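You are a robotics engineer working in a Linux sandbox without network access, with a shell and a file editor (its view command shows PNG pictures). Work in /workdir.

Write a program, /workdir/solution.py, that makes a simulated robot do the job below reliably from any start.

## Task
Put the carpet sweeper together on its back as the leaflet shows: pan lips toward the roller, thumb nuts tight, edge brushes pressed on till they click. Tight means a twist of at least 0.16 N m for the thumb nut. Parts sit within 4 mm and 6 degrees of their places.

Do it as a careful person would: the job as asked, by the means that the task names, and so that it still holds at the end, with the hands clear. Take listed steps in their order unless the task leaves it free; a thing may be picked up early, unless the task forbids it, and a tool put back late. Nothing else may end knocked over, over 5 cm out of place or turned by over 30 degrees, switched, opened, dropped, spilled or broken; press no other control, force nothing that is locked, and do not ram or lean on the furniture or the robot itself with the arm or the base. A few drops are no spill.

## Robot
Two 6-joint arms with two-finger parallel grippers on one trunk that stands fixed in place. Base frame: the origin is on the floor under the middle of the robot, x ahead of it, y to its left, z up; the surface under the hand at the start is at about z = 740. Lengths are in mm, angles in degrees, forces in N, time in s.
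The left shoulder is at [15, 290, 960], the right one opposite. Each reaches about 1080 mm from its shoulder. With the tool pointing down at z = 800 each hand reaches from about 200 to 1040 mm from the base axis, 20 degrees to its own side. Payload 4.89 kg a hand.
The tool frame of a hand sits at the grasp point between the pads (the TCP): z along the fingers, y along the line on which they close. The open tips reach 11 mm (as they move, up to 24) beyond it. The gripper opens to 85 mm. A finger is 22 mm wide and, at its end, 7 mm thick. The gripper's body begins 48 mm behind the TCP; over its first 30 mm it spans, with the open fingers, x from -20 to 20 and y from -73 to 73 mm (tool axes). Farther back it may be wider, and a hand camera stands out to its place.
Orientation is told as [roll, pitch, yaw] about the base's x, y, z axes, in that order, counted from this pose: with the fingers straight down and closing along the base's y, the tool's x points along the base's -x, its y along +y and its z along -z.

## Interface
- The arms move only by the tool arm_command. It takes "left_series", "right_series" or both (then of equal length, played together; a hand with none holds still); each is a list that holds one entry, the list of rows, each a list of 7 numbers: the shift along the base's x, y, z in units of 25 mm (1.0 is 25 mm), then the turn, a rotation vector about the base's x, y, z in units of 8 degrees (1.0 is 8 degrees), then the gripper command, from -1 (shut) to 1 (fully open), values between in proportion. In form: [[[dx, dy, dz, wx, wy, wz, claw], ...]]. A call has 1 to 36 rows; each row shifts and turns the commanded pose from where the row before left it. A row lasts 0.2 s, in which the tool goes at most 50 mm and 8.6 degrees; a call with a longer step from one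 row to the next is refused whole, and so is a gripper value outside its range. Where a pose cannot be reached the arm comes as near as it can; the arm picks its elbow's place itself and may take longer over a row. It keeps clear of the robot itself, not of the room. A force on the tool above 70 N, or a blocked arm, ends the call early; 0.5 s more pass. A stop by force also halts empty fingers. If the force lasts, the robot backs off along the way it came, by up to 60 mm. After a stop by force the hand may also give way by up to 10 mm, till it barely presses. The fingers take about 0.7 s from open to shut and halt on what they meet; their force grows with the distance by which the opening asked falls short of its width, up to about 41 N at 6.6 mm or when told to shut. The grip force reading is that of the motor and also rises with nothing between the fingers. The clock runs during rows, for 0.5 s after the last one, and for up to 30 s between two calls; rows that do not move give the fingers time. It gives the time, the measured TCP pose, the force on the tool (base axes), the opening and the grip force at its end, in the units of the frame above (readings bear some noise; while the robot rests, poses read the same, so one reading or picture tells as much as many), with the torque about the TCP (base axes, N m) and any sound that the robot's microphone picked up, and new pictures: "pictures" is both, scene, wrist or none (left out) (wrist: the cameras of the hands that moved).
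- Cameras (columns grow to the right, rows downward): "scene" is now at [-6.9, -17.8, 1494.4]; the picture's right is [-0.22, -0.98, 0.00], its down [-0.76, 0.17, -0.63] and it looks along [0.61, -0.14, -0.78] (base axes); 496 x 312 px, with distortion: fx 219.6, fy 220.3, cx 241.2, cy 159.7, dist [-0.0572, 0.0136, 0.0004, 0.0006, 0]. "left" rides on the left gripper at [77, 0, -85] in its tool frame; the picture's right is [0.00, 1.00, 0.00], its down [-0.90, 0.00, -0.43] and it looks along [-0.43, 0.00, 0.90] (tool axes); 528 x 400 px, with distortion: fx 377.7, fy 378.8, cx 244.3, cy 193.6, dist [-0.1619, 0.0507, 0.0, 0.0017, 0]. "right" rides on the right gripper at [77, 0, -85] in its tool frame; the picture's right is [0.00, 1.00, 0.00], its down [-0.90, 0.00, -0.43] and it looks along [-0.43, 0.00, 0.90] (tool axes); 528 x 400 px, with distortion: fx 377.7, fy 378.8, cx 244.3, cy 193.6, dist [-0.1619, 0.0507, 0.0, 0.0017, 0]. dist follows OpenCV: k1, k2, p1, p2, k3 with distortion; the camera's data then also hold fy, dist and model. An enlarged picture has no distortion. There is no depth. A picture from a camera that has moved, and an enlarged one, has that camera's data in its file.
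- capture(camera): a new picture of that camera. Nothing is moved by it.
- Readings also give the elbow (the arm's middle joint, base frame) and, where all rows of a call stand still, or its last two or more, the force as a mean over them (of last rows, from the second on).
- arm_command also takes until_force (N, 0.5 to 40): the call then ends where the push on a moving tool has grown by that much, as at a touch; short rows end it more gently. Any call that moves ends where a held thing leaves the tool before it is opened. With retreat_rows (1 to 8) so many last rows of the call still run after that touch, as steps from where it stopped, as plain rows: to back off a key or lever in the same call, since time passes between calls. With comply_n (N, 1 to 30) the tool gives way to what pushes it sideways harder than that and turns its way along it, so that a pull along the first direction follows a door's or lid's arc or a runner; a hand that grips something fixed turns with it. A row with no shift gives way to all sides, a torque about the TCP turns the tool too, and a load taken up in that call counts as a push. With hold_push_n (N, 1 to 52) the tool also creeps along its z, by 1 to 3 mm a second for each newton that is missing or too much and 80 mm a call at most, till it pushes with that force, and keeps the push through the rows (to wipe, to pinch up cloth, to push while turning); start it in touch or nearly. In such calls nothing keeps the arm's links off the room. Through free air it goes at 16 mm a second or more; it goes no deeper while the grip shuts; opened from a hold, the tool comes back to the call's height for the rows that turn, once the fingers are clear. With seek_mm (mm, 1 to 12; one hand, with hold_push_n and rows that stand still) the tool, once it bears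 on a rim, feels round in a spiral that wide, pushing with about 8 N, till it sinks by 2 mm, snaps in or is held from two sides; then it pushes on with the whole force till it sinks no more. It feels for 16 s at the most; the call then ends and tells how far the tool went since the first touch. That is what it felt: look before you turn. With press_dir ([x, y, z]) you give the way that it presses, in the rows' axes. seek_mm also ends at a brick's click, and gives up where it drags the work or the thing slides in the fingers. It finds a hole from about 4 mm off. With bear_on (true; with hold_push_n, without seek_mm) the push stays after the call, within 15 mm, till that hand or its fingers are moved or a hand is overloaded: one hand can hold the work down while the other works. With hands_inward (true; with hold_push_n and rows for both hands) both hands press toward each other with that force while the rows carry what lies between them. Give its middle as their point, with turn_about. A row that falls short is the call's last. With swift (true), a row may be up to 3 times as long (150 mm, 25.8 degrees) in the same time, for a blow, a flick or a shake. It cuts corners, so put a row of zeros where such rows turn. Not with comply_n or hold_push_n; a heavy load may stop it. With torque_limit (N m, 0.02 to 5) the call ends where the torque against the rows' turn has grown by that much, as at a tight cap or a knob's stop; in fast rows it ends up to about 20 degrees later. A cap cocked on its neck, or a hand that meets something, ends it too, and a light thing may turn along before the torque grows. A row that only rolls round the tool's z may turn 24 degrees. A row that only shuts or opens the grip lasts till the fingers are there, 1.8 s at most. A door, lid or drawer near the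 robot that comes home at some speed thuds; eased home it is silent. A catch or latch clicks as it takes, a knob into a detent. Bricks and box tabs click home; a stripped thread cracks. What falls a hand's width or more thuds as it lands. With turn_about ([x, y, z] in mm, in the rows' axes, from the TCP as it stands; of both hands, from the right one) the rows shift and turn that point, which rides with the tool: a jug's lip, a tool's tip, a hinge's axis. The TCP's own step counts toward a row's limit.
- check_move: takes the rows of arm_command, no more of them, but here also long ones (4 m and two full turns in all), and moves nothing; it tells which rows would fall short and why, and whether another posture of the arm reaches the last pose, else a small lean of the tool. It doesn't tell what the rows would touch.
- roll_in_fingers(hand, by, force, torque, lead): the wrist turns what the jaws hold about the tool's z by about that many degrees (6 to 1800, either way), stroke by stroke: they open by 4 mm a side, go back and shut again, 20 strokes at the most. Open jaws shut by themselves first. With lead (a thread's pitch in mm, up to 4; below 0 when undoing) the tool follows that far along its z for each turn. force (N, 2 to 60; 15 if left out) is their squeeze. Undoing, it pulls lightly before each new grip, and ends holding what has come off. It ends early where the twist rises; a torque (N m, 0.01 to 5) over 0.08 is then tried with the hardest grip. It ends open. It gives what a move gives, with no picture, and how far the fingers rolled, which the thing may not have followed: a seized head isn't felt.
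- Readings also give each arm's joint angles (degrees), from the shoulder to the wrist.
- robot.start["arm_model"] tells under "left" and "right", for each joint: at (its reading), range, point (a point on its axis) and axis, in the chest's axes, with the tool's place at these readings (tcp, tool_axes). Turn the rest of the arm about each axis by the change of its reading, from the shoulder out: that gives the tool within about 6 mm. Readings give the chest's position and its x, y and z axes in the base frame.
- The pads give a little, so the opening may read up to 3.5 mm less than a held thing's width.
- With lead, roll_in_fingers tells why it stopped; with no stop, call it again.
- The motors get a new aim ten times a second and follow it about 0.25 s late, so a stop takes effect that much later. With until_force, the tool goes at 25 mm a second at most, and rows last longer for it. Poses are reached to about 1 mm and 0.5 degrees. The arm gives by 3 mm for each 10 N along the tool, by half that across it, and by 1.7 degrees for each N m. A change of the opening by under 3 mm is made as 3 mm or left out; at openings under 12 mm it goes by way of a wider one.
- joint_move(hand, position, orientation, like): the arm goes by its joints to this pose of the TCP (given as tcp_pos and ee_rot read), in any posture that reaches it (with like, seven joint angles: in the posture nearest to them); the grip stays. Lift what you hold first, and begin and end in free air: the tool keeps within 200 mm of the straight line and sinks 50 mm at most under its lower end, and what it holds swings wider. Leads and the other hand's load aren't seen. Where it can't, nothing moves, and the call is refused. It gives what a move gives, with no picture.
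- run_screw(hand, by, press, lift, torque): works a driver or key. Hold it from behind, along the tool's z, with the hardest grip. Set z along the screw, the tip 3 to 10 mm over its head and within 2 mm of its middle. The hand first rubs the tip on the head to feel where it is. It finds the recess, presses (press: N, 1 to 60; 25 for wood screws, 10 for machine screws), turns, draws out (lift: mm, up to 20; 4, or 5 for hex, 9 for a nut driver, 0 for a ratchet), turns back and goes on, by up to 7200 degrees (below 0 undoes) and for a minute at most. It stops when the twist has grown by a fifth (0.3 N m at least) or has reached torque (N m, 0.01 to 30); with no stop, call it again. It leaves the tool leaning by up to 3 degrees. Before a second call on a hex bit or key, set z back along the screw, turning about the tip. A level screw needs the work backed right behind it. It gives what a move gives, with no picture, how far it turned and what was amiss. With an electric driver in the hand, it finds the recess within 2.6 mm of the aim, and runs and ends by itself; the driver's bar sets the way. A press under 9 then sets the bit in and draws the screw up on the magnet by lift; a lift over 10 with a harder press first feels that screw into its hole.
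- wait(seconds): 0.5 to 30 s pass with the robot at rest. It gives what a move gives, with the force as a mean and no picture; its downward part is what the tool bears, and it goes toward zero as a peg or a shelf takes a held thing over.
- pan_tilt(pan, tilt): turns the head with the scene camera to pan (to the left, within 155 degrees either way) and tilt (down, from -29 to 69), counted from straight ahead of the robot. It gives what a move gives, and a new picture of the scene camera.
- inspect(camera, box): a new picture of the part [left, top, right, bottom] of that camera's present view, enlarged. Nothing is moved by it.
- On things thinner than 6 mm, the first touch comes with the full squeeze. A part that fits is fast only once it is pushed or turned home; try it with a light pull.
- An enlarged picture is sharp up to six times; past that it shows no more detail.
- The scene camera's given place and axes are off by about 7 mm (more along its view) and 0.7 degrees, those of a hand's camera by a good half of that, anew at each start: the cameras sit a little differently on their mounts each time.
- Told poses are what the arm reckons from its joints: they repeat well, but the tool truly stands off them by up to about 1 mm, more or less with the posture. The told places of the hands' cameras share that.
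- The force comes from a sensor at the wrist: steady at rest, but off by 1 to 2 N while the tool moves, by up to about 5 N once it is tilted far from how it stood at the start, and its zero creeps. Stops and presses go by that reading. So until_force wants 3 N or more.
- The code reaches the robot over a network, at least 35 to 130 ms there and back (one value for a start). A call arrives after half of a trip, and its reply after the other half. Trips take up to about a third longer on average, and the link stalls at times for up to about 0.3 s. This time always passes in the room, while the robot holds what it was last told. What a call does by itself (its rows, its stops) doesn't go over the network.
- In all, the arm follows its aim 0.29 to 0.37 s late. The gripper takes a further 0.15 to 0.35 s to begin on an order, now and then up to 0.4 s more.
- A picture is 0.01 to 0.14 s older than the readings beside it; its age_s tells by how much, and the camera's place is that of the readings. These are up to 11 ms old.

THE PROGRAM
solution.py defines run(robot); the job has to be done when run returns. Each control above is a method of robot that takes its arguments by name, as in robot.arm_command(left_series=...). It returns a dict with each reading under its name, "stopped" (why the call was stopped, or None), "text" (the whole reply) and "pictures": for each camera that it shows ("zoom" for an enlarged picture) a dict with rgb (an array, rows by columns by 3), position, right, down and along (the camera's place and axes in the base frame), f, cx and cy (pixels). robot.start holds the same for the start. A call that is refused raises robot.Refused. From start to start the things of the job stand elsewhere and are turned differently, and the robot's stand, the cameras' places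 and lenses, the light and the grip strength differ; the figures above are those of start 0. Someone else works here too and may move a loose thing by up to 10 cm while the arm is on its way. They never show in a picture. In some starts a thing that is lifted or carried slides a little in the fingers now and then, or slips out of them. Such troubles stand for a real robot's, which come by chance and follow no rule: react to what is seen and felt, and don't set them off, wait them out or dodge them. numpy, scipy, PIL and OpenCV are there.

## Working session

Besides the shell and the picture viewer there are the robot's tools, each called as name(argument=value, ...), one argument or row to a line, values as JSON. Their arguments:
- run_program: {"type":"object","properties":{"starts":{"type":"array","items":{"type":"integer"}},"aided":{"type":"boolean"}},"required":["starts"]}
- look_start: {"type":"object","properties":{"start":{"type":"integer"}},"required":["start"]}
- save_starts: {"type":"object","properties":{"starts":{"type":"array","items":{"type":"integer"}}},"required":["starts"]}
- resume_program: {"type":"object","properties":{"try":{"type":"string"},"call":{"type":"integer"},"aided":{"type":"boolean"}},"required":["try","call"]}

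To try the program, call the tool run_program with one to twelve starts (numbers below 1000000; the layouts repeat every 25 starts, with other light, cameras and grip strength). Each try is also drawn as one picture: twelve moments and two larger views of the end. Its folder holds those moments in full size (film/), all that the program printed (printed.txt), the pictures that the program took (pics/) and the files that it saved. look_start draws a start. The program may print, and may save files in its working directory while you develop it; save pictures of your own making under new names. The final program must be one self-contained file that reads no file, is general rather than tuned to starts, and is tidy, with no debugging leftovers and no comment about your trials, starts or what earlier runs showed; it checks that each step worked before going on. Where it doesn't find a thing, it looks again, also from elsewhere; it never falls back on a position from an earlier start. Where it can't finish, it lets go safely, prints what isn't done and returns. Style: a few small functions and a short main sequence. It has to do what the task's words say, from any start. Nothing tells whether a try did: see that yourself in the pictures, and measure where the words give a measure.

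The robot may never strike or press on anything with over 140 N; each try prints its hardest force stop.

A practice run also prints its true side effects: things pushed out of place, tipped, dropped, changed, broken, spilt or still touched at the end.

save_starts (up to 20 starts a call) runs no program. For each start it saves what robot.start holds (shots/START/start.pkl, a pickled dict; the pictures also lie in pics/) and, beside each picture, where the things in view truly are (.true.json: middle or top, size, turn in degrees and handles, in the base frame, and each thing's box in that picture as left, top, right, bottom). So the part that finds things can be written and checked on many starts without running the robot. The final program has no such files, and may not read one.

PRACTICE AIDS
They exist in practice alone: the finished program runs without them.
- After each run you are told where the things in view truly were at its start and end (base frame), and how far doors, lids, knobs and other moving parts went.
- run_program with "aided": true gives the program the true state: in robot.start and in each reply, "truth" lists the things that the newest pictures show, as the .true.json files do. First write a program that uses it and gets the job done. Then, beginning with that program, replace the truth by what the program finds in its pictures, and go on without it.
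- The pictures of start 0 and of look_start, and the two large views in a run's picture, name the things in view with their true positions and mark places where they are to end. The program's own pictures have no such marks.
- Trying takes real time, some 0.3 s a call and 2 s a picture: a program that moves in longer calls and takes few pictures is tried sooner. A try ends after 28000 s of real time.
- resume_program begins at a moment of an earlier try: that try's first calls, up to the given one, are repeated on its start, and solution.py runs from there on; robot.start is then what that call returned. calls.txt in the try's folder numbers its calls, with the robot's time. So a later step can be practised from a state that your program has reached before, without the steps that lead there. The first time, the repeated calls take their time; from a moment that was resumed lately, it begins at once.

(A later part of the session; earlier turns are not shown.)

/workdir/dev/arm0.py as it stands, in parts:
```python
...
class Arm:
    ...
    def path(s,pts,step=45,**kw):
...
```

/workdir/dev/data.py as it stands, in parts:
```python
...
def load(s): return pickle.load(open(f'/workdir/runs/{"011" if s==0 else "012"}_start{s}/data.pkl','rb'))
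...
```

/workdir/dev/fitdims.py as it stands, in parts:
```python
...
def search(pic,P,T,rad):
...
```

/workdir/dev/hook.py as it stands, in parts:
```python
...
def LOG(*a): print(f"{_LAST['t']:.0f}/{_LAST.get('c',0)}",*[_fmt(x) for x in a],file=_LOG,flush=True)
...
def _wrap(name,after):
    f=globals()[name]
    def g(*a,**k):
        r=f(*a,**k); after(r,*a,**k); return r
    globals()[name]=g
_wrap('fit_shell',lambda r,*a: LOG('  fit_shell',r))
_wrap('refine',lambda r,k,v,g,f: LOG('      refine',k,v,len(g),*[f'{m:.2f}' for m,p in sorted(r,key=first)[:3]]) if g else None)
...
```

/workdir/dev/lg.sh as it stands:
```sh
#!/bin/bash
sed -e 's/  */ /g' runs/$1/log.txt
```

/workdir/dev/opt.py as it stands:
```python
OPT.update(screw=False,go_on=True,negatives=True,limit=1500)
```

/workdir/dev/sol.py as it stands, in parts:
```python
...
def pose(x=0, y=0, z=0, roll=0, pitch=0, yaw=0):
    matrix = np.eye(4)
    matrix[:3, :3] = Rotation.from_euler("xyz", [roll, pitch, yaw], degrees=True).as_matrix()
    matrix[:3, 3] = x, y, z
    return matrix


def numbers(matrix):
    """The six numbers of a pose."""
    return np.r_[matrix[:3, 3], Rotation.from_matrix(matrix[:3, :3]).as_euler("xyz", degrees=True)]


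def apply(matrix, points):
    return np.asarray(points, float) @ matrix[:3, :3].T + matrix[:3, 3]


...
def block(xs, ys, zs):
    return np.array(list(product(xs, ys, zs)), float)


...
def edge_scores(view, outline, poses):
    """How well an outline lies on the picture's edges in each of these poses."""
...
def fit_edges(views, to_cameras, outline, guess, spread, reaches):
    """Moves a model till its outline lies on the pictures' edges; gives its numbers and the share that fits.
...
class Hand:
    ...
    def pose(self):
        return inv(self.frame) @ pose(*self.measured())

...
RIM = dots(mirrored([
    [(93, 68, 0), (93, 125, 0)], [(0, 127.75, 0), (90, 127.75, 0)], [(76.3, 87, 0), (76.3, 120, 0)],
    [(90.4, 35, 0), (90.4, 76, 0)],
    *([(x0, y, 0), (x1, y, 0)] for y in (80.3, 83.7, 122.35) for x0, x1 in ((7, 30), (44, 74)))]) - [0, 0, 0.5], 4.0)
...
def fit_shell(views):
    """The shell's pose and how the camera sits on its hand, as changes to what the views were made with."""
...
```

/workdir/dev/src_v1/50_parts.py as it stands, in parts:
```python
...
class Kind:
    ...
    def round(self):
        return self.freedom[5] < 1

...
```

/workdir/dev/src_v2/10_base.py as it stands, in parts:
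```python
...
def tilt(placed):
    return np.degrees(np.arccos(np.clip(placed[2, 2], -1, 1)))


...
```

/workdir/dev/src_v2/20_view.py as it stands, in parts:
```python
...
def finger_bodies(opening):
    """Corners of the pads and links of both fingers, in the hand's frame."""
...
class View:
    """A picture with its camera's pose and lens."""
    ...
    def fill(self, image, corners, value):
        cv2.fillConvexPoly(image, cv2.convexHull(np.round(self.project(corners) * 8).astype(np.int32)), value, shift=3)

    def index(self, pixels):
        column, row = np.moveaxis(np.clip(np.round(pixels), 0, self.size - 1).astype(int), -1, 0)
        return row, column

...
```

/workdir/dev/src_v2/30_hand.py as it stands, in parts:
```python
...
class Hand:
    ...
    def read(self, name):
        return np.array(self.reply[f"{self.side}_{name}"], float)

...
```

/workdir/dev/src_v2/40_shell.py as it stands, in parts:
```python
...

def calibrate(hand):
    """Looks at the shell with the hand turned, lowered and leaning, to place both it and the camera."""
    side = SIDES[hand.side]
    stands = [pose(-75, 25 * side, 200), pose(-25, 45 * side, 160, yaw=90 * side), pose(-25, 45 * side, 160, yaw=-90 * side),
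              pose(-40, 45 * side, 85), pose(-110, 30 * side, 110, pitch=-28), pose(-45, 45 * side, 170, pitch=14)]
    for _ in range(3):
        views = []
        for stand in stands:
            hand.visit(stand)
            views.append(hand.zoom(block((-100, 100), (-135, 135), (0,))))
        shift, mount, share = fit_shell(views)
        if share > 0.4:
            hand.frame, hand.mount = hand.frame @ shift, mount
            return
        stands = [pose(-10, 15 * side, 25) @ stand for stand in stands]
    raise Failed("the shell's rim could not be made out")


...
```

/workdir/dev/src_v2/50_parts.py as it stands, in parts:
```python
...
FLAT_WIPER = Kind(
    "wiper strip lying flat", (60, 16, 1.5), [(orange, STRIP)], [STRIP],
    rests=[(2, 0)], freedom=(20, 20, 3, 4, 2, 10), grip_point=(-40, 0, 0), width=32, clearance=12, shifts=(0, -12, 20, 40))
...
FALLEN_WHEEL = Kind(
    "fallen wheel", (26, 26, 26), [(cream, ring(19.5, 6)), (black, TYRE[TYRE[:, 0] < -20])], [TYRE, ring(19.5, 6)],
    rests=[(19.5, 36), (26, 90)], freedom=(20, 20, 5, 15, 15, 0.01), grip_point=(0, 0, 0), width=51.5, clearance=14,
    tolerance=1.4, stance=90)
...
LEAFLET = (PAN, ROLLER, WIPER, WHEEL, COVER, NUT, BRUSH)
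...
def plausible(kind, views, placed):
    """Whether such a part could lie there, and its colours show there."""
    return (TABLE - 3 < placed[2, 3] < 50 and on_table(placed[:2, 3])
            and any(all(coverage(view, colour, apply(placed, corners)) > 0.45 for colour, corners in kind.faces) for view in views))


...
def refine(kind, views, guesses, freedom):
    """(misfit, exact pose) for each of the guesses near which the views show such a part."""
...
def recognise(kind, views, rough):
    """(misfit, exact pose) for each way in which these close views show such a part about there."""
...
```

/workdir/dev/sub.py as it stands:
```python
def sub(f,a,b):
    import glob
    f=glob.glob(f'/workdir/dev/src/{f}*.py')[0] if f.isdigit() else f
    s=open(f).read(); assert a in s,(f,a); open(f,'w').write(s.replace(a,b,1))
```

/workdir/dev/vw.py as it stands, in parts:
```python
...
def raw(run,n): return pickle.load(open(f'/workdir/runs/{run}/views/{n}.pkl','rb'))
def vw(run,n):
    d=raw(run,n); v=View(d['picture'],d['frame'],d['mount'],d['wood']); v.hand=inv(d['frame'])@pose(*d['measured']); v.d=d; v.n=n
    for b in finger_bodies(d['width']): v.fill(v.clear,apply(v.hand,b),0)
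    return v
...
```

View /workdir/dev/v.png

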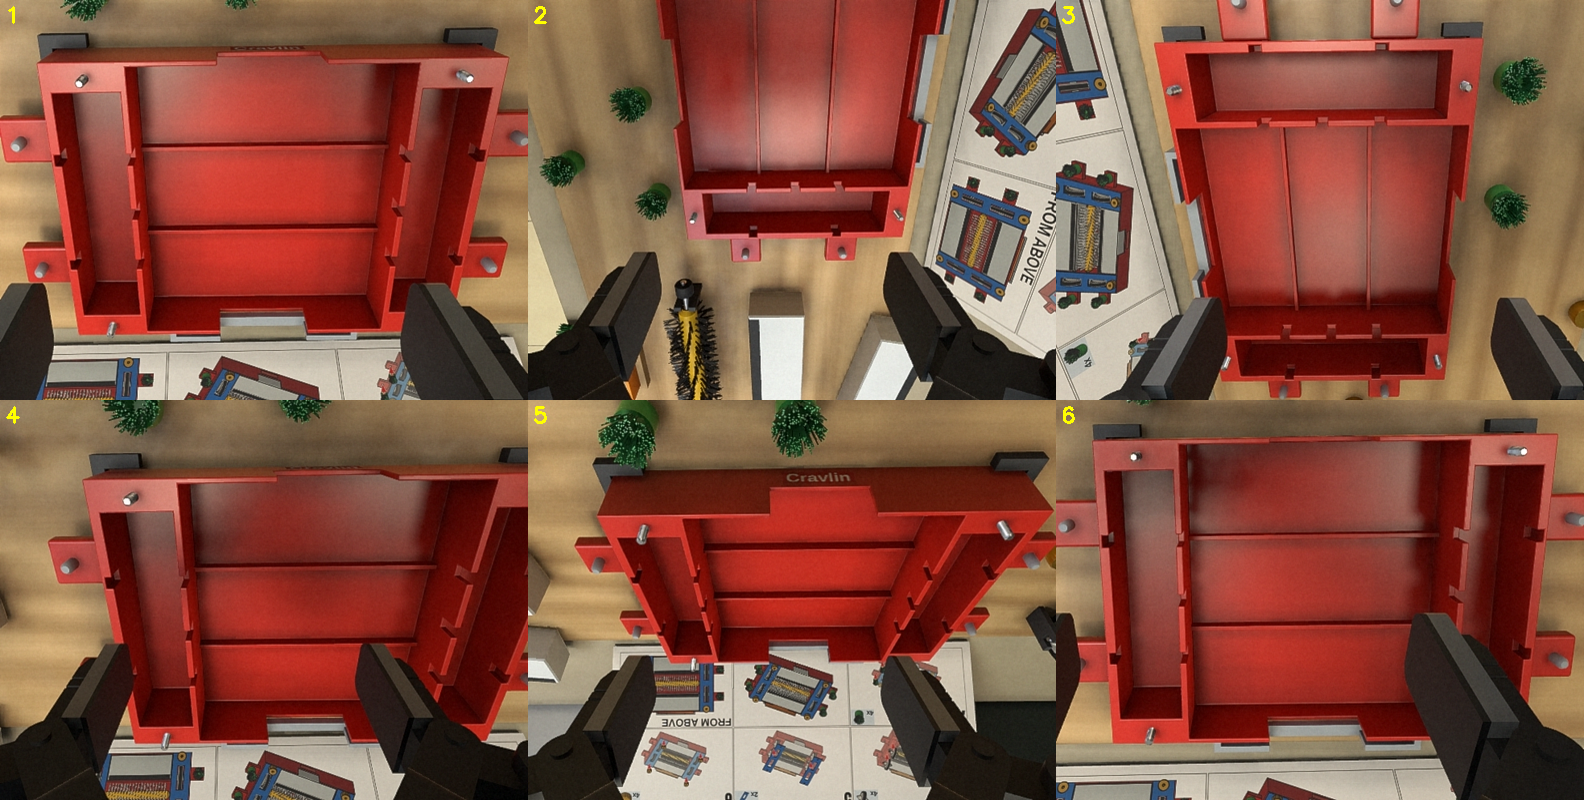

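```bash
cd /workdir; cat > dev/c1.py <<'E'
from vw import *
import sol,glob
def fit(views,extra):
    shift,mount,share=fit_shell(views)
    out=[(np.r_[shift[:3,3],numbers(shift)[5],numbers(mount)],share)]
    spread=np.array([15,15,.7,3,4,4,4,.4,.4,.4,*extra])
    def to_cameras(t):
        S=np.diag([1+t[10]/100,1+t[10]/100,1,1])
        return [S@inv(v.camera@pose(*t[4:10]))@pose(*t[:3],t[11],t[12],t[3]) for v in views]
    best,share=fit_edges(views,to_cameras,lambda v,p:RIM,np.r_[out[0][0],0,0,0],spread,(10,8,6,6,4,4,3,2,2))
    return out+[(best,share)],to_cameras
if __name__=='__main__':
  for s in (10,6,9,5,1,27,36,14):
    for ns in (range(1,7),range(8,14)):
        views=[vw(f'016_start{s}',n) for n in ns]
        for extra in ((.001,.001,.001),(1.5,.001,.001)):
            o,tc=fit(views,extra)
            if extra[0]<1: print(s,views[0].d['side'],o[0][0],round(o[0][1],2))
            print('     ',o[1][0],round(o[1][1],2))
E
python3 dev/c1.py
```

```text
10 right [-1.3  3.5  0.6  0.6 -2.1 -0.2 -3.9 -0.5 -0.4  0.1] 0.43
      [ -4.4   3.9   0.3   0.8  -1.9   0.5 -10.5  -0.1  -0.1  -0.1  -0.    0.    0. ] 0.73
      [-4.4  3.9  0.3  0.8 -1.9  0.7 -9.8 -0.  -0.1 -0.1 -0.3  0.   0. ] 0.73
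10 left [-4.2  3.8  1.4  0.8 -4.  -3.  -6.1 -0.3  0.4 -0.2] 0.72
      [-4.2  3.8  1.3  0.9 -4.  -3.2 -6.  -0.4  0.4 -0.2 -0.  -0.  -0. ] 0.71
      [-4.2  3.8  1.5  0.9 -4.  -2.9 -5.6 -0.3  0.4 -0.2 -0.2 -0.  -0. ] 0.71
6 right [-4.   1.9  0.7  0.1  2.1 -1.3 -1.4 -0.3 -0.3  0.1] 0.76
      [-4.   1.9  0.7  0.1  2.1 -1.2 -1.4 -0.3 -0.3  0.2 -0.   0.   0. ] 0.76
      [-4.   1.9  0.8  0.1  2.1 -1.1 -1.1 -0.3 -0.3  0.1 -0.2  0.   0. ] 0.76
6 left [-2.8  3.1  0.2  0.2 -3.   0.5 -6.3 -0.1  0.  -0.1] 0.56
      [-4.6  1.4 -0.6  0.2 -4.9 -1.  -6.6 -0.   0.1 -0.2  0.  -0.   0. ] 0.69
      [-4.6  1.4 -0.7  0.2 -4.9 -1.2 -7.4 -0.1  0.1 -0.2  0.3 -0.   0. ] 0.69
9 right [ -4.5 -19.3  -0.5   0.2   2.8   1.7  -1.7  -0.4   0.2  -0.2] 0.7
      [ -4.5 -19.3  -0.5   0.2   2.7   1.7  -1.7  -0.4   0.2  -0.2  -0.    0.    0. ] 0.7
      [ -4.5 -19.3  -0.4   0.1   2.9   1.8  -0.8  -0.3   0.2  -0.2  -0.4   0.    0. ] 0.71
9 left [ -3.8 -19.6  -0.4  -0.1  -3.6  -4.3  -5.8  -0.7   0.4   0.6] 0.51
      [ -4.2 -18.8   0.3   0.3  -3.1  -0.9 -10.4  -0.    0.2   0.    0.   -0.    0. ] 0.79
      [ -4.2 -18.8   0.1   0.3  -3.1  -1.1 -11.4  -0.1   0.3   0.    0.4  -0.    0. ] 0.79
5 right [11.5 -0.4 -1.1  1.5  1.3  4.7  6.  -0.1 -0.3 -0.1] 0.59
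      [11.5 -0.4 -1.   1.5  1.3  4.7  5.9 -0.1 -0.3 -0.1 -0.   0.   0. ] 0.59
      [11.5 -0.4 -1.1  1.5  1.4  4.7  6.2 -0.1 -0.3 -0.1 -0.1  0.   0. ] 0.59
5 left [10.9 -0.6 -0.6  1.9  1.4 -4.2  0.3  0.   0.4  0. ] 0.79
      [10.9 -0.6 -0.6  1.9  1.4 -4.2  0.4  0.   0.4  0.   0.  -0.   0. ] 0.79
      [10.9 -0.6 -0.7  1.9  1.4 -4.4 -0.3 -0.   0.4 -0.   0.3 -0.   0. ] 0.77
1 right [ 0.2  8.3  0.2 -0.7 -0.3  2.  -2.3 -0.1 -0.1  0.1] 0.73
      [ 0.2  8.3  0.1 -0.7 -0.3  2.  -2.2 -0.1 -0.1  0.1  0.   0.   0. ] 0.73
      [ 0.2  8.4  0.1 -0.6 -0.3  2.  -2.6 -0.1 -0.1  0.1  0.2  0.   0. ] 0.74
1 left [-0.3  7.4  1.4 -0.7  5.3  0.8 -3.5 -0.1  0.3  0.3] 0.8
      [-0.3  7.4  1.4 -0.7  5.3  0.8 -3.5 -0.1  0.3  0.3 -0.  -0.   0. ] 0.8
      [-0.3  7.4  1.4 -0.7  5.3  0.8 -3.3 -0.1  0.3  0.3 -0.1 -0.   0. ] 0.8
27 right [-15.7   1.1  -0.5  -0.9  -4.4   2.   -3.9  -0.7  -0.    0.1] 0.65
      [-15.8   1.1  -0.5  -0.9  -4.5   2.2  -4.1  -0.7   0.    0.2  -0.    0.    0. ] 0.69
      [-15.8   1.1  -0.4  -0.9  -4.5   2.3  -3.8  -0.6   0.    0.2  -0.2   0.    0. ] 0.69
27 left [-15.6   0.7  -0.5  -0.7  -0.7  -1.5   1.2  -0.3  -0.3   0.2] 0.72
      [-15.5   0.7  -0.3  -0.6  -0.7  -1.3   1.   -0.3  -0.3   0.2  -0.   -0.    0. ] 0.72
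      [-15.6   0.7  -0.4  -0.7  -0.7  -1.3   1.4  -0.3  -0.3   0.2  -0.1  -0.    0. ] 0.72
36 right [ 7.4  2.7 -1.5 -0.4  0.6 -6.7 -1.2  0.2  0.2  0.6] 0.65
      [ 7.4  2.7 -1.5 -0.4  0.6 -6.7 -1.2  0.2  0.2  0.6  0.   0.   0. ] 0.65
      [ 7.3  2.7 -1.5 -0.2  0.3 -6.4 -0.3  0.3  0.3  0.5 -0.4  0.   0. ] 0.66
36 left [ 7.3  3.2 -0.7  0.1 -0.6 -1.3  3.3 -0.2 -0.2 -0.1] 0.71
      [ 7.3  3.2 -0.7  0.1 -0.6 -1.2  3.2 -0.2 -0.2 -0.1  0.  -0.   0. ] 0.72
      [ 7.3  3.2 -0.8  0.1 -0.6 -1.5  2.4 -0.2 -0.2 -0.1  0.4 -0.   0. ] 0.72
14 right [ 2.9 -6.9  0.6 -0.6  4.1  3.8  0.2 -0.2 -0.2  0.3] 0.77
      [ 2.9 -6.9  0.6 -0.6  4.1  3.8  0.2 -0.2 -0.2  0.3 -0.   0.   0. ] 0.77
      [ 2.9 -6.9  0.7 -0.6  4.1  3.9  0.2 -0.1 -0.2  0.3 -0.   0.   0. ] 0.77
14 left [ 3.6 -7.3 -1.  -0.5 -3.3 -3.8  0.2  0.1 -0.   0.2] 0.76
      [ 3.6 -7.3 -1.1 -0.5 -3.3 -3.8  0.2  0.1 -0.   0.2  0.  -0.   0. ] 0.75
      [ 3.6 -7.3 -1.1 -0.5 -3.4 -3.9 -0.7  0.1  0.   0.2  0.4 -0.   0. ] 0.77
```

```bash
cd /workdir; cat > dev/c2.py <<'E'
from vw import *
import sol,glob,time,os
def fit_shell2(views,verbose=True):
    spread = np.array([15, 15, 0.7, 3, 4, 4, 7, 0.4, 0.4, 0.4])
    def to_cameras(trial):
        return [inv(view.camera @ pose(*trial[4:])) @ pose(*trial[:3], yaw=trial[3]) for view in views]
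    shifts = np.array([pose(x, y, yaw=yaw) for x, y, yaw in product(range(-39, 40, 3), range(-39, 40, 3), (-2, 0, 2))])
    sparse = [part[::3] for part in RIM]
    corners = block((-93, 93), (-128, 128), (0,))
    fits=[]
    for depth in (-12,-6,0,6,12):
        seen=[]
        for view in views:
            moved=view.camera@pose(z=-depth)@inv(view.camera)@shifts
            seen.append(apply(inv(view.camera) @ moved[edge_scores(view, sparse, moved).argmax()], corners))
        def cost(trial):
            gaps = [apply(placed, corners) - found for placed, found in zip(to_cameras(trial), seen)]
            return np.r_[np.ravel(gaps) / 3, trial / spread]
        guess = least_squares(cost, np.zeros(10), loss="cauchy").x
        fits.append(fit_edges(views, to_cameras, lambda view, placed: RIM, guess, spread, (10,8,6,6,4,4,3,2,2)))
    return fits
if __name__=='__main__':
  for run in sorted(glob.glob('/workdir/runs/01[456]*')):
    run=os.path.basename(run)
    for ns in (range(1,7),range(8,14)):
        views=[vw(run,n) for n in ns]
        t=time.time(); fits=fit_shell2(views); b=max(fits,key=lambda f:f[1])
        print(run[2:],views[0].d['side'][0],b[0],[round(float(f[1]),2) for f in fits],round(time.time()-t))
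E
python3 dev/c2.py
```

```text
4_start1 r [ 0.2  8.2  0.1 -0.7 -0.5  1.7 -2.2 -0.2 -0.1  0.1] [0.71, 0.72, 0.71, 0.72, 0.4] 6
4_start1 l [ 0.1  7.4  0.7 -0.6  4.9  0.8 -3.  -0.   0.4  0.2] [0.8, 0.8, 0.8, 0.8, 0.8] 6
4_start13 r [ 2.7 -3.7 -1.2  0.6 -1.1 -0.4  1.3 -0.6 -0.1 -0.5] [0.72, 0.72, 0.72, 0.72, 0.71] 5
4_start13 l [ 3.2 -4.   0.   0.6  1.7 -4.1  0.1 -0.1  0.   0.2] [0.71, 0.71, 0.71, 0.72, 0.71] 5
4_start25 r [-3.7 -1.6  0.1 -0.5  0.3 -2.4  1.5  0.   0.1  0.4] [0.79, 0.79, 0.79, 0.79, 0.79] 6
4_start25 l [-3.  -2.2  0.8 -0.8 -1.1 -2.9  2.6 -0.  -0.  -0. ] [0.36, 0.64, 0.64, 0.64, 0.64] 5
4_start27 r [-15.8   1.1  -0.   -0.9  -4.5   2.5  -4.4  -0.6   0.    0.1] [0.71, 0.71, 0.71, 0.71, 0.6] 5
4_start27 r [-15.6   1.   -0.1  -1.   -4.4   2.1  -4.3  -0.7  -0.    0.3] [0.63, 0.63, 0.63, 0.63, 0.35] 6
4_start36 r [ 7.2  2.9 -1.2 -0.1  1.1 -6.2 -1.7  0.3  0.1  0.3] [0.68, 0.68, 0.67, 0.67, 0.68] 5
4_start36 l [ 7.2  3.1 -0.4  0.1 -1.  -1.   3.  -0.2 -0.2 -0.1] [0.72, 0.72, 0.72, 0.73, 0.72] 5
4_start4 r [17.2 -9.5 -0.1 -1.5 -0.6 -4.   3.3  0.1 -0.  -0.1] [0.38, 0.74, 0.74, 0.74, 0.73] 5
4_start4 l [17.1 -9.4  0.4 -1.6 -0.7 -0.5 -7.3  0.2 -0.2  0.2] [0.71, 0.71, 0.71, 0.71, 0.71] 5
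4_start42 r [-9.8 -6.1 -0.9 -0.3  4.6 -2.  -4.2  0.1  0.2 -0.1] [0.79, 0.8, 0.79, 0.8, 0.44] 6
4_start42 l [-9.5 -5.8  0.8 -0.2 -2.2 -2.  -2.  -0.2  0.   0.1] [0.76, 0.76, 0.77, 0.76, 0.67] 6
4_start7 r [-13.   -7.1  -0.7   0.4  -4.5  -5.3  -6.8  -0.6   0.1   0.2] [0.63, 0.62, 0.63, 0.62, 0.3] 5
4_start7 l [-12.   -7.   -0.2   0.4  -3.7  -2.7  -6.2  -0.2   0.3   0.6] [0.75, 0.75, 0.75, 0.75, 0.75] 6
5_start13 r [ 2.6 -3.6 -1.5  0.6 -0.7 -0.1  1.5 -0.5 -0.1 -0.6] [0.7, 0.7, 0.7, 0.7, 0.6] 6
5_start13 l [ 3.4 -4.   0.   0.7  1.1 -4.1  0.2 -0.1  0.2  0.1] [0.7, 0.7, 0.7, 0.7, 0.71] 5
5_start15 r [ 8.4 -3.3 -1.4 -0.4 -2.  -2.2 -2.7 -0.1 -0.5  0.2] [0.69, 0.68, 0.69, 0.69, 0.36] 6
5_start15 l [ 9.4 -4.1  1.3 -0.3  3.8  0.8  3.2 -0.   0.1  0.5] [0.79, 0.78, 0.78, 0.78, 0.78] 6
5_start2 r [-7.1 -0.9 -0.2 -0.4  2.2  3.7 -3.  -0.1  0.  -0.1] [0.71, 0.71, 0.71, 0.71, 0.32] 6
5_start2 l [-7.  -1.5 -0.9 -0.4 -0.  -4.3  1.7  0.1  0.2 -0.1] [0.23, 0.65, 0.64, 0.65, 0.65] 6
6_start1 r [ 0.2  8.4  0.1 -0.7 -0.3  2.  -2.2 -0.1 -0.1  0.1] [0.73, 0.72, 0.72, 0.73, 0.73] 5
6_start1 l [-0.3  7.4  1.4 -0.7  5.3  0.8 -3.5 -0.1  0.3  0.3] [0.8, 0.8, 0.8, 0.8, 0.8] 5
6_start10 r [ -4.4   3.9   0.3   0.8  -1.9   0.6 -10.5  -0.1  -0.1  -0.1] [0.73, 0.73, 0.73, 0.49, 0.34] 5
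6_start10 l [-4.2  3.8  1.4  0.8 -4.  -3.1 -6.1 -0.3  0.4 -0.2] [0.71, 0.72, 0.72, 0.72, 0.59] 5
6_start14 r [ 2.9 -6.9  0.6 -0.6  4.1  3.8  0.2 -0.2 -0.2  0.3] [0.77, 0.77, 0.77, 0.77, 0.64] 5
6_start14 l [ 3.6 -7.3 -1.  -0.5 -3.3 -3.8  0.2  0.1 -0.   0.3] [0.75, 0.76, 0.76, 0.75, 0.75] 5
6_start27 r [-15.8   1.1  -0.5  -0.9  -4.5   2.2  -4.1  -0.6   0.    0.2] [0.69, 0.69, 0.68, 0.68, 0.42] 5
6_start27 l [-15.6   0.7  -0.5  -0.7  -0.7  -1.5   1.2  -0.3  -0.3   0.2] [0.72, 0.72, 0.72, 0.72, 0.71] 5
6_start36 r [ 7.4  2.7 -1.5 -0.4  0.6 -6.7 -1.2  0.2  0.2  0.6] [0.65, 0.65, 0.65, 0.65, 0.66] 5
6_start36 l [ 7.3  3.2 -0.6  0.1 -0.6 -1.2  3.2 -0.2 -0.2 -0.1] [0.71, 0.72, 0.72, 0.72, 0.71] 5
6_start5 r [11.5 -0.4 -1.1  1.5  1.3  4.7  5.9 -0.1 -0.3 -0.1] [0.59, 0.59, 0.59, 0.59, 0.59] 5
6_start5 l [10.9 -0.6 -0.6  1.8  1.4 -4.2  0.3  0.   0.4  0. ] [0.79, 0.79, 0.79, 0.79, 0.79] 5
6_start6 r [-4.   1.9  0.7  0.1  2.1 -1.3 -1.4 -0.3 -0.3  0.1] [0.76, 0.77, 0.77, 0.76, 0.76] 5
6_start6 l [-4.6  1.4 -0.6  0.2 -4.9 -1.1 -6.6 -0.   0.1 -0.2] [0.69, 0.69, 0.69, 0.69, 0.36] 5
6_start9 r [ -4.5 -19.3  -0.5   0.2   2.8   1.7  -1.7  -0.4   0.2  -0.2] [0.7, 0.71, 0.71, 0.7, 0.3] 5
6_start9 l [ -4.2 -18.8   0.3   0.3  -3.1  -0.9 -10.5  -0.    0.2   0. ] [0.79, 0.79, 0.79, 0.79, 0.43] 6
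```

```bash
cd /workdir/dev; python3 - <<'E'
from sub import sub
s=open('src/40_shell.py').read()
a=s.index('def fit_shell'); b=s.index('def calibrate')
new='''def fit_shell(views, depth):
    """The share of the rim that fits, the shell's pose and how the camera sits on its hand.

    Both poses are changes to what the views were made with. The search starts with the camera moved
    by that depth along its view.
    """
    spread = np.array([15, 15, 0.7, 3, 4, 4, 7, 0.4, 0.4, 0.4])

    def to_cameras(trial):
        return [inv(view.camera @ pose(*trial[4:])) @ pose(*trial[:3], yaw=trial[3]) for view in views]

    shifts = np.array([pose(x, y, yaw=yaw) for x, y, yaw in product(range(-39, 40, 3), range(-39, 40, 3), (-2, 0, 2))])
    sparse, corners, seen = [part[::3] for part in RIM], block((-93, 93), (-128, 128), (0,)), []
    for view in views:
        poses = pose(*-depth * view.camera[:3, 2]) @ shifts
        seen.append(apply(inv(view.camera) @ poses[edge_scores(view, sparse, poses).argmax()], corners))

    def cost(trial):
        gaps = [apply(placed, corners) - found for placed, found in zip(to_cameras(trial), seen)]
        return np.r_[np.ravel(gaps) / 3, trial / spread]

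    guess = least_squares(cost, np.zeros(10), loss="cauchy").x
    best, share = fit_edges(views, to_cameras, lambda view, placed: RIM, guess, spread, (10, 8, 6, 6, 4, 4, 3, 2, 2))
    return share, pose(*best[:3], yaw=best[3]), pose(*best[4:])


'''
open('src/40_shell.py','w').write(s[:a]+new+s[b:])
sub('40','''        shift, mount, share = fit_shell(views)
        if share > 0.4:''','''        share, shift, mount = max((fit_shell(views, depth) for depth in (-16, -8, 0, 8, 16)), key=first)
        if share > 0.48:''')
sub('hook.py',"_wrap('fit_shell',lambda r,*a: LOG('  fit_shell',r))","_FS=[]\ndef _fs(r,*a):\n    _FS.append(r)\n    if len(_FS)==5: LOG('  fit_shell',max(_FS,key=first),*[f'{x[0]:.2f}' for x in _FS]); _FS.clear()\n_wrap('fit_shell',_fs)")
E
cd ..; dev/build.sh dev/hook.py dev/opt.py
cat > dev/recal.py <<'E'
from vw import *
import vw as _vw, os
_C={}
def cal(run,side):
    f=f'/workdir/runs/{run}/cal_{side}.pkl'
    if not os.path.exists(f):
        views=[vw(run,n) for n in (range(1,7) if side=='right' else range(8,14))]
        share,shift,mount=max((fit_shell(views,d) for d in (-8,0,8)),key=first)
        pickle.dump((views[0].d['frame']@shift,mount),open(f,'wb'))
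    return pickle.load(open(f,'rb'))
def vc(run,n):
    d=raw(run,n); d['frame'],d['mount']=cal(run,d['side'])
    v=View(d['picture'],d['frame'],d['mount'],d['wood']); v.hand=inv(d['frame'])@pose(*d['measured']); v.d=d; v.n=n
    for b in finger_bodies(d['width']): v.fill(v.clear,apply(v.hand,b),0)
    return v
def truths(v,name): return [(apply(inv(v.d['frame']),t['centre']),t['tilt']) for t in v.d['truth'] or [] if t['name']==name]
E
dev/lg.sh 016_start6 | grep -v '\* ' | cut -c1-200 | sed -n 28,75p
```

```text
129/74 plan Plan(114,right,dust pan,part[-15.9 -300.7 -24.5 0 0 90],grasp[6.5 0 22.5 0 -24 180],seat[-61.2 0 -20 0 0 -90])
138/78 took dust pan w 56.10
145/81 refine dust pan (v32) 1 0.41
145/81 in_hand v32 [0.2 0 0.2 0 -0.1 0] err[0.8 0.6 0.8] tilt0
150/83 insert True [-0.5 -0.2 -0.1]
161/89 refine dust pan (v33,v34) 1 0.27
161/89 seen_at v34 [-61.4 -0.8 -20.1 -1.1 -0.4 -90.1] err[0.7 0.6 0.6] tilt0
161/89 DONE dust pan [-61.2 0 -20]
170/93 refine brush roller (v35,v36) 1 0.36
170/93 examine right v36 brush roller [-105.8 -295.6 -13.8] -> ([-106.3 -295.1 -13.1 0 0.2 90]) err[0.7 0.2 0.5] tilt11
170/93 plan Plan(342,right,brush roller,part[-106.3 -295.1 -13.1 0 0 90],grasp[30 0 17.1 0 0 0],seat[0 0 -10 0 0 90])
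177/96 took brush roller w 49.50
182/98 in_hand v36 [0 0 0 0 0 0] 
186/101 insert True [0.2 0.2 7.6]
198/107 refine brush roller (v37,v38) 1 0.36
198/107 seen_at v38 [0 0.5 -9.9 0 0.1 89.9] err[-0.1 0.1 0.8] tilt11
198/107 DONE brush roller [0 0 -10]
204/111 refine wiper strip (v39,v40) 1 0.22
204/111 refine wiper strip lying flat (v39,v40) 1
204/111 examine right v40 wiper strip [-187.6 -300.3 -30.2] -> ([-186.5 -299.7 -25.7 0 -0.2 90.1],[-186.5 -299.7 -25.7 90 -0.2 90.1]) err[0.9 0.3 1] tilt0
204/111 plan Plan(5,right,wiper strip,part[-186.5 -299.7 -25.7 0 0 90.1],grasp[0 0 28.4 0 0 180],seat[95.2 0 -2 0 0 90])
211/114 took wiper strip w 2.90
216/116 in_hand v40 [0 0 0 0 0 0] 
220/119 insert True [0.2 0.4 0.7]
229/125 refine wiper strip (v41,v42) 1 0.30
229/125 seen_at v42 [94.6 0.2 -0.3 1.4 -0.3 90] err[-0.5 1 2.4] tilt0
229/125 DONE wiper strip [95.2 0 -2]
229/125 NEGATIVE?
240/130 refine wheel (v43,v44) 2
240/130 refine fallen wheel (v43,v44) 1
240/130 examine left v44 wheel [73.2 259.2 -14.7] -> () err[0.8 0.7 -1.4] tilt11
240/130 NEGATIVE?
250/135 refine wheel (v45,v46) 1
250/135 refine fallen wheel (v45,v46) 1
250/135 examine right v46 wheel [-126.7 -244.2 -14.1] -> () 
250/135 NEGATIVE?
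254/139 refine wheel (v47,v48) 1
254/139 refine fallen wheel (v47,v48) 1
254/139 examine right v48 wheel [-123.6 -305.7 -16.4] -> () 
254/139 NEGATIVE?
262/143 refine wheel (v49,v50) 1
262/143 refine fallen wheel (v49,v50) 1
262/143 examine right v50 wheel [-121.9 -353.2 -15.6] -> () 
272/148 refine wheel (v51,v52) 2 0.58
272/148 refine fallen wheel (v51,v52) 1
272/148 examine left v52 wheel [73.4 359.1 -15.6] -> ([72.2 359.7 -11.9 -0.6 0 179.4]) err[-0.8 1.1 1.3] tilt11
272/148 plan Plan(-4,left,wheel,part[72.2 359.7 -11.9 0 0 179.4],grasp[0 0 34.5 0 0 180],seat[36 -103 -10 0 0 -180])
279/151 took wheel w 12.10
```

```bash
cd /workdir; cat > dev/e2.py <<'E'
from recal import *
import re,glob,sys,collections
from multiprocessing import Pool
K={k.name:k for k in [*LEAFLET,FLAT_WIPER,FALLEN_WHEEL]}
TN={'wheel':'sweeper wheel','fallen wheel':'sweeper wheel','wiper strip lying flat':'wiper strip'}
def items(run):
    kind=None
    for l in open(f'/workdir/runs/{run}/log.txt'):
        m=re.search(r'examine (\w+) v(\d+) ([a-z ]+) \[([^\]]*)\]',l)
        if m: yield run,'ex',int(m[2]),m[3],[float(x) for x in m[4].split()]
        m=re.search(r'Plan\(\S+?,\w+,([a-z ]+),.*seat\[([^\]]*)\]',l)
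        if m: kind=m[1]; seat=[float(x) for x in m[2].split()]
        m=re.search(r'seen_at v(\d+)',l)
        if m: yield run,'seat',int(m[1]),kind,seat
def work(it):
    run,what,n,name,r=it; kind=K[name]; ev=kind.evidence; kind.evidence=0
    views=[vc(run,n-1),vc(run,n)]
    rough=pose(*r) if len(r)==6 else pose(*r,yaw=0 if kind.round else (numbers(views[0].hand)[5]+numbers(views[1].hand)[5])/2)
    fits=recognise(kind,views,rough)
    if what=='seat': fits+=[f for f in refine(kind,views,[rough],kind.freedom) if plausible(kind,views,f[1])]
    kind.evidence=ev
    T=truths(views[1],TN.get(name,name)); T=[t for t in T if norm(t[0]-rough[:3,3])<25]
    m,P=min(fits,key=first,default=(None,None))
    return run,what,n,name,m,(None if P is None or not T else P[:3,3]-T[0][0]),bool(T),(None if P is None else tilt(P)),(T[0][1] if T else None)
if __name__=='__main__':
    runs=[os.path.basename(r) for p in sys.argv[1].split(',') for r in sorted(glob.glob(f'/workdir/runs/{p}'))]
    for r in runs: cal(r,'left'),cal(r,'right')
    its=[i for r in runs for i in items(r) if len(sys.argv)<3 or i[3].split()[-1] in sys.argv[2:]]
    with Pool(2) as p: out=p.map(work,its,chunksize=4)
    pickle.dump(out,open('/workdir/dev/e2.pkl','wb'))
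    for name in K:
        for what in ('ex','seat'):
            o=[x for x in out if x[3]==name and x[1]==what]
            pos=[x for x in o if x[6]]; neg=[x for x in o if not x[6]]
            if not o: continue
            ms=[x[4] for x in pos if x[4] is not None]; E=np.array([x[5] for x in pos if x[4] is not None]).reshape(-1,3)
            print(name,what,'pos',len(pos),'none',[(x[0][9:],x[2]) for x in pos if x[4] is None],'misfit q',np.round(np.quantile(ms,[.5,.9,1])*100) if ms else '', 'err mean',E.mean(0),'sd',E.std(0),'max',abs(E).max(0) if ms else '')
            print('     worst',[(x[0][9:],x[2],round(float(x[4]),2)) for x in sorted([x for x in pos if x[4] is not None],key=lambda x:-x[4])[:4]],'neg',len(neg),[(x[0][9:],x[2],round(float(x[4]),2)) for x in sorted([x for x in neg if x[4] is not None],key=lambda x:x[4])[:5]])
E
time OMP_NUM_THREADS=1 python3 dev/e2.py '016*' 2>&1 | grep -v Warn
```

```text
  print(name,what,'pos',len(pos),'none',[(x[0][9:],x[2]) for x in pos if x[4] is None],'misfit q',np.round(np.quantile(ms,[.5,.9,1])*100) if ms else '', 'err mean',E.mean(0),'sd',E.std(0),'max',abs(E).max(0) if ms else '')
  ret = um.true_divide(
  ret = _var(a, axis=axis, dtype=dtype, out=out, ddof=ddof,
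  arrmean = um.true_divide(arrmean, div, out=arrmean,
  ret = um.true_divide(
dust pan ex pos 19 none [] misfit q [26. 32. 44.] err mean [-0.1 -0.3 -0.3] sd [0.6 0.7 0.9] max [1.5 1.9 2.3]
     worst [('36', 22, 0.44), ('36', 26, 0.32), ('1', 26, 0.31), ('27', 24, 0.3)] neg 16 [('36', 31, 0.32), ('10', 24, 0.56), ('5', 29, 0.58), ('27', 37, 0.71), ('27', 22, 0.76)]
dust pan seat pos 18 none [] misfit q [31. 38. 40.] err mean [-0.   0.1 -0.2] sd [0.6 0.5 0.7] max [1.5 0.9 1.8]
     worst [('10', 31, 0.4), ('9', 32, 0.38), ('5', 42, 0.38), ('36', 29, 0.37)] neg 0 []
brush roller ex pos 9 none [] misfit q [39. 49. 52.] err mean [ 0.   0.3 -0.5] sd [0.5 0.4 0.8] max [0.8 1.  1.8]
     worst [('5', 44, 0.52), ('36', 36, 0.49), ('1', 36, 0.44), ('9', 42, 0.43)] neg 0 []
brush roller seat pos 8 none [] misfit q [43. 50. 54.] err mean [-0.3 -0.4 -0.1] sd [0.6 0.3 0.8] max [1.  0.8 1.8]
     worst [('5', 46, 0.54), ('14', 36, 0.48), ('27', 46, 0.46), ('36', 38, 0.43)] neg 0 []
wiper strip ex pos 9 none [] misfit q [20. 24. 26.] err mean [-0.   0.3 -0.3] sd [0.9 0.6 1.1] max [1.7 1.5 2.1]
     worst [('1', 40, 0.26), ('36', 40, 0.24), ('5', 48, 0.22), ('6', 40, 0.21)] neg 0 []
wiper strip seat pos 8 none [] misfit q [26. 34. 35.] err mean [-0.5  0.5  0.1] sd [0.6 0.2 1.2] max [1.1 0.9 2.1]
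     worst [('36', 42, 0.35), ('10', 82, 0.34), ('5', 50, 0.28), ('9', 48, 0.26)] neg 0 []
wheel ex pos 40 none [] misfit q [40. 45. 68.] err mean [-0.2 -0.2  0.8] sd [2.6 1.1 7.1] max [16.   5.7 44.9]
     worst [('6', 73, 0.68), ('9', 60, 0.65), ('1', 59, 0.45), ('10', 101, 0.45)] neg 12 [('5', 54, 0.45)]
wheel seat pos 29 none [] misfit q [44. 48. 52.] err mean [-0.1 -0.   0.4] sd [0.6 0.5 1. ] max [1.4 1.1 2.4]
     worst [('10', 94, 0.52), ('6', 57, 0.51), ('10', 99, 0.5), ('14', 62, 0.48)] neg 0 []
axle cover ex pos 14 none [] misfit q [20. 31. 31.] err mean [0.  0.  0.4] sd [0.5 0.6 0.7] max [0.8 1.  1.9]
     worst [('27', 79, 0.31), ('10', 106, 0.31), ('10', 111, 0.3), ('14', 64, 0.24)] neg 0 []
axle cover seat pos 14 none [] misfit q [30. 33. 35.] err mean [-0.1 -0.3  0.8] sd [0.5 0.4 1. ] max [1.  0.9 2.6]
     worst [('36', 76, 0.35), ('27', 82, 0.33), ('5', 86, 0.32), ('27', 77, 0.31)] neg 0 []
thumb nut ex pos 61 none [] misfit q [28. 37. 73.] err mean [ 0.2 -0.1 -0.4] sd [2.3 0.5 3. ] max [16.   1.  22.9]
     worst [('10', 183, 0.73), ('10', 169, 0.6), ('9', 254, 0.46), ('10', 151, 0.45)] neg 76 [('9', 264, 0.2), ('9', 262, 0.23), ('9', 282, 0.46), ('10', 157, 0.51), ('5', 282, 0.55)]
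thumb nut seat pos 34 none [] misfit q [26. 37. 56.] err mean [ 0.   0.2 -0.5] sd [1.  1.6 2.4] max [ 5.2  8.9 13.3]
     worst [('10', 143, 0.56), ('9', 246, 0.49), ('27', 97, 0.39), ('10', 121, 0.38)] neg 0 []
edge brush ex pos 9 none [] misfit q [33. 38. 39.] err mean [-0.2  0.2 -0.3] sd [0.2 0.2 1. ] max [0.6 0.6 1.8]
     worst [('36', 120, 0.39), ('36', 104, 0.38), ('1', 120, 0.34), ('1', 116, 0.34)] neg 9 [('27', 104, 0.27), ('1', 112, 0.3), ('14', 104, 0.31), ('14', 112, 0.32), ('1', 108, 0.33)]
edge brush seat pos 8 none [] misfit q [41. 44. 44.] err mean [0.1 0.3 0.1] sd [0.7 0.4 1.1] max [1.3 0.9 2. ]
     worst [('27', 116, 0.44), ('1', 118, 0.43), ('36', 122, 0.43), ('27', 110, 0.42)] neg 8 [('14', 114, 0.29), ('1', 110, 0.3), ('1', 114, 0.32), ('27', 120, 0.33), ('27', 106, 0.35)]
fallen wheel ex pos 1 none [('6', 83)] misfit q  err mean [nan nan nan] sd [nan nan nan] max 
     worst [] neg 3 [('6', 69, 0.87), ('6', 67, 0.91)]
real	2m43.375s
user	4m24.584s
sys	0m2.002s
```

```bash
cd /workdir; dev/lg.sh 016_start14 | grep -v refine | grep -n -A100 "plan Plan.*edge brush" | grep -v "examine\|in_hand\|took" | cut -c1-330 | head -52; cat runs/016_start14/printed.txt | tail -5
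```

```text
139:613/344 plan Plan(-1,right,edge brush,part[-218 -161.8 -30 0 0 0],grasp[0 0 13 0 0 0],seat[44 -148 1.5 0 0 90])
142-630/351 * r touch [44.4 -147.9 16.5 0.1 0.1 90] w 28.40 F [1.1 0.6 0.8]
143-631/352 * r touch [44.4 -147.9 16.5 0.1 0.1 90] w 28.40 F [1 -0.3 0.1]
144-631/352 insert True [0.4 0.1 1.9]
145-639/358 seen_at v106 [44.3 -148.3 3.8 -1.4 0.1 56.6] 
146-646/360 * l touch [-0.1 115.1 27.9 -0.2 0.2 0] w 0.00 F [0.6 0.7 1.6]
147-647/361 * l touch [-0.1 115.2 27.9 -0.2 0.1 0] w 0.00 F [-0.4 1.3 2.7]
148-647/361 touch 0.70
149-649/362 * l [0.1 115.2 27.6 -0.2 0 0] w 0.00 F [-4.4 3.5 19.4]
150-653/364 * r touch [43.2 -148.4 41 -0.2 -0.3 0] w 0.00 F [1.3 0.1 2]
151-654/365 * r touch [43.4 -148 41 -0.2 -0.2 0] w 0.00 F [0.3 -0.8 -0.1]
152-654/365 touch 1.22
153-656/366 * r [44.5 -147.9 40.6 -0.3 -0.3 0] w 0.00 F [-6.2 -2.2 29.6]
154-658/367 * r heard: snap [43.7 -148.3 39.7 -0.3 -0.3 0.1] w 0.00 F [-9.7 -3.4 43.8]
155-662/369 press_on None
156-662/369 DONE edge brush [44 -148 1.5]
158:670/374 plan Plan(1,left,edge brush,part[-200.8 25.4 -30.8 0 0 0],grasp[0 0 13 0 0 -30],seat[44 148 1.5 0 0 -60])
159-676/376 * l touch [-200.6 25.4 -20.2 0 -0.1 -29.9] w 37.60 F [0.8 0.6 1.1]
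162-686/381 * l touch [43.8 147.9 14.4 -0.1 0 -90.2] w 28.00 F [0.2 0.8 1.2]
163-686/381 insert True [-0.2 -0.1 -0.1]
164-694/387 seen_at v110 [43.8 148.1 4.5 -1.3 0.6 125.8] err[-0.8 0.3 0.5] tilt0
165-699/389 * r touch [0.7 -116 26.9 0.2 0.2 0] w 0.00 F [0.5 -0.2 1.3]
166-700/390 * r touch [0.6 -116 26.9 0.2 0.2 0] w 0.00 F [0.3 -0.1 -0.1]
167-700/390 touch -0.38
168-702/391 * r [0.6 -116 26.5 0.2 0 0] w 0.00 F [-4.4 -1.8 20.9]
169-706/393 * l touch [43.3 148.2 42.1 -0.2 -0.1 -0.2] w 0.00 F [0.9 0.4 1.3]
170-707/394 * l touch [43.5 147.9 42.1 -0.3 -0.3 -0.2] w 0.00 F [0.1 0.4 0.6]
171-707/394 touch 2.40
172-709/395 * l heard: snap [43.8 147.7 40.6 0.3 -0.1 -0.2] w 0.00 F [-6 3.7 28.1]
173-712/397 press_on None
174-712/397 DONE edge brush [44 148 1.5]
176:721/402 plan Plan(-1,right,edge brush,part[-181.7 -33 -30.3 0 0 0],grasp[0 0 13 0 0 0],seat[-44 -148 1.5 0 0 90])
177-728/404 * r touch [-181.5 -33 -21.4 -0.1 0.1 0.1] w 38.40 F [1 0.6 0.4]
180-739/410 * r touch [-43.5 -147.8 16.1 -0.1 -0.1 90.2] w 28.40 F [1 -0.2 0.9]
181-740/411 * r touch [-43.4 -147.8 16.1 -0.1 -0.1 90.2] w 28.40 F [1.2 -0.3 1]
182-740/411 insert True [0.6 0.2 1.5]
183-749/417 seen_at v114 [-42.6 -148.2 2.6 0 1.2 52.8] 
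184-754/419 * l touch [0.1 116.3 27.8 -0.1 0.1 0.2] w 0.00 F [-0.1 0.1 1.8]
185-756/420 * l touch [0 116.4 27.9 -0.1 0.1 0.2] w 0.00 F [0.5 0.2 1.2]
186-756/420 touch 0.70
187-758/421 * l [-0.1 116.3 27.6 -0.1 0 0.2] w 0.00 F [-5 3.1 21.2]
188-762/423 * r touch [-45 -147.9 40.8 0.1 -0.2 0] w 0.00 F [0.8 0.2 1]
189-763/424 * r touch [-45 -147.9 40.9 0.1 -0.2 0] w 0.00 F [1 0.3 0.3]
190-763/424 touch 1.12
191-765/425 * r [-43.6 -147.7 40.4 0.1 0.1 0] w 0.00 F [-5.7 -2.4 30.3]
192-766/426 * r heard: snap | the force on the tool passed its limit at 120 N (the readings are from after the stop) [-43.9 -147.6 39.6 0.1 0.2 0] w 0.00 F [-0.8 -0.3 2.1]
193-769/428 press_on None
194-769/428 DONE edge brush [-44 -148 1.5]
196:778/433 plan Plan(6,right,edge brush,part[-122.6 -69.1 -29.7 0 0 0],grasp[-3.5 0 13 0 0 0],seat[-44 148 1.5 0 0 90])
199-794/440 * r touch [-43.6 144.6 17.4 0 0 90] w 28.00 F [1.3 -0.1 0.9]
200-795/441 * r touch [-43.4 144.7 17.4 0.1 0 90] w 28.00 F [0.5 -0.1 1.5]
201-795/441 insert True [0.5 0.2 2.8]
fitted 18 mishaps 0 real 2059
```

```bash
cd /workdir; for s in 1 27 36; do dev/lg.sh 016_start$s | grep -i "snap" | cut -c1-250; done; for s in 13 15 2; do dev/lg.sh 015_start$s | grep -i -B1 "snap" | cut -c1-250 | head -8; done
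```

```text
695/377 * r heard: snap [43.8 -147.6 39.7 -0.1 -0.1 0.1] w 0.00 F [-7.2 -0.1 29.3]
755/407 * l heard: snap [43.9 146.7 39.2 -0.2 -0.1 0] w 0.00 F [-5.9 4 29.9]
817/438 * r heard: snap [-44.1 -148.4 39.7 0.1 -0.2 0.3] w 0.00 F [-10.7 -0.5 46.3]
878/468 * l heard: snap [-44.7 148.8 39.2 0.2 -0.2 -0.2] w 0.00 F [-5.7 4.9 31.8]
662/380 * r heard: snap [44.4 -148 40.3 0 -0.2 0] w 0.00 F [-8.1 -0.8 31.4]
719/410 * l heard: snap [43.1 147.8 40.2 0 0.1 0] w 0.00 F [-10.9 4.2 30.4]
803/453 * r heard: snap [-43.6 -147.9 40.2 0.1 0.1 0.1] w 0.00 F [-7.2 -0.7 31.9]
859/483 * l heard: snap [-44.4 148.3 40.1 -0.1 0 -0.1] w 0.00 F [-7.4 4.8 29.6]
602/353 * r heard: snap [43.8 -148.2 41.1 0.1 -0.1 0.1] w 0.00 F [-6.3 -1.8 30.4]
656/383 * l heard: snap [44.2 148.7 40.6 0.1 -0.2 0] w 0.00 F [-4.4 2.6 29.2]
709/411 * r heard: snap [-44.2 -148 41.1 0.2 -0.1 0.1] w 0.00 F [-6.1 -2.5 30.2]
794/459 * l heard: snap [-44.5 147.6 40.5 0 -0.2 -0.2] w 0.00 F [-6.6 0.8 29.8]
122/64 took edge brush w 28.10
124/65 * r heard: snap [44.7 -148.8 12.1 -0.3 -0.6 89.9] w 28.10 F [-13.8 -1.8 47.4]
--
240/119 took edge brush w 28.10
243/120 * l heard: snap [45.1 148.9 11.2 -0.7 0.3 89.9] w 27.60 F [-11.2 8.8 48.3]
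--
358/176 took edge brush w 28.10
360/177 * r heard: snap [-42.5 -146.6 12.6 -0.2 -0.2 90.1] w 28.10 F [-13.5 -2.5 48.8]
120/65 took edge brush w 28.20
123/66 * r heard: snap [44.5 -148.7 12.1 -0.3 -0.3 89.6] w 28.20 F [-14.7 -3 47.7]
--
235/124 took edge brush w 28.20
237/125 * r heard: snap [45.4 152.6 10.3 -0.7 -0.2 90.1] w 28.20 F [-4.8 8.1 42.9]
--
379/199 took edge brush w 27.50
382/200 * r heard: snap [-42.8 -149.2 12.3 -0.6 0 90.2] w 27.50 F [-13 -5.4 48.2]
129/77 took edge brush w 28.20
131/78 * r heard: snap [43.5 -149.9 11.9 -0.5 -0.2 90] w 27.50 F [-12 -5 49.2]
--
236/132 took edge brush w 27.50
239/133 * r heard: snap [45.4 154 9.7 -0.2 -0.4 90] w 27.50 F [-9.4 9.9 45.7]
--
373/201 took edge brush w 28.50
376/202 * r heard: snap [-43.3 -149 11.7 -0.3 -0.4 90.2] w 28.20 F [-9.2 -3 48.5]
```

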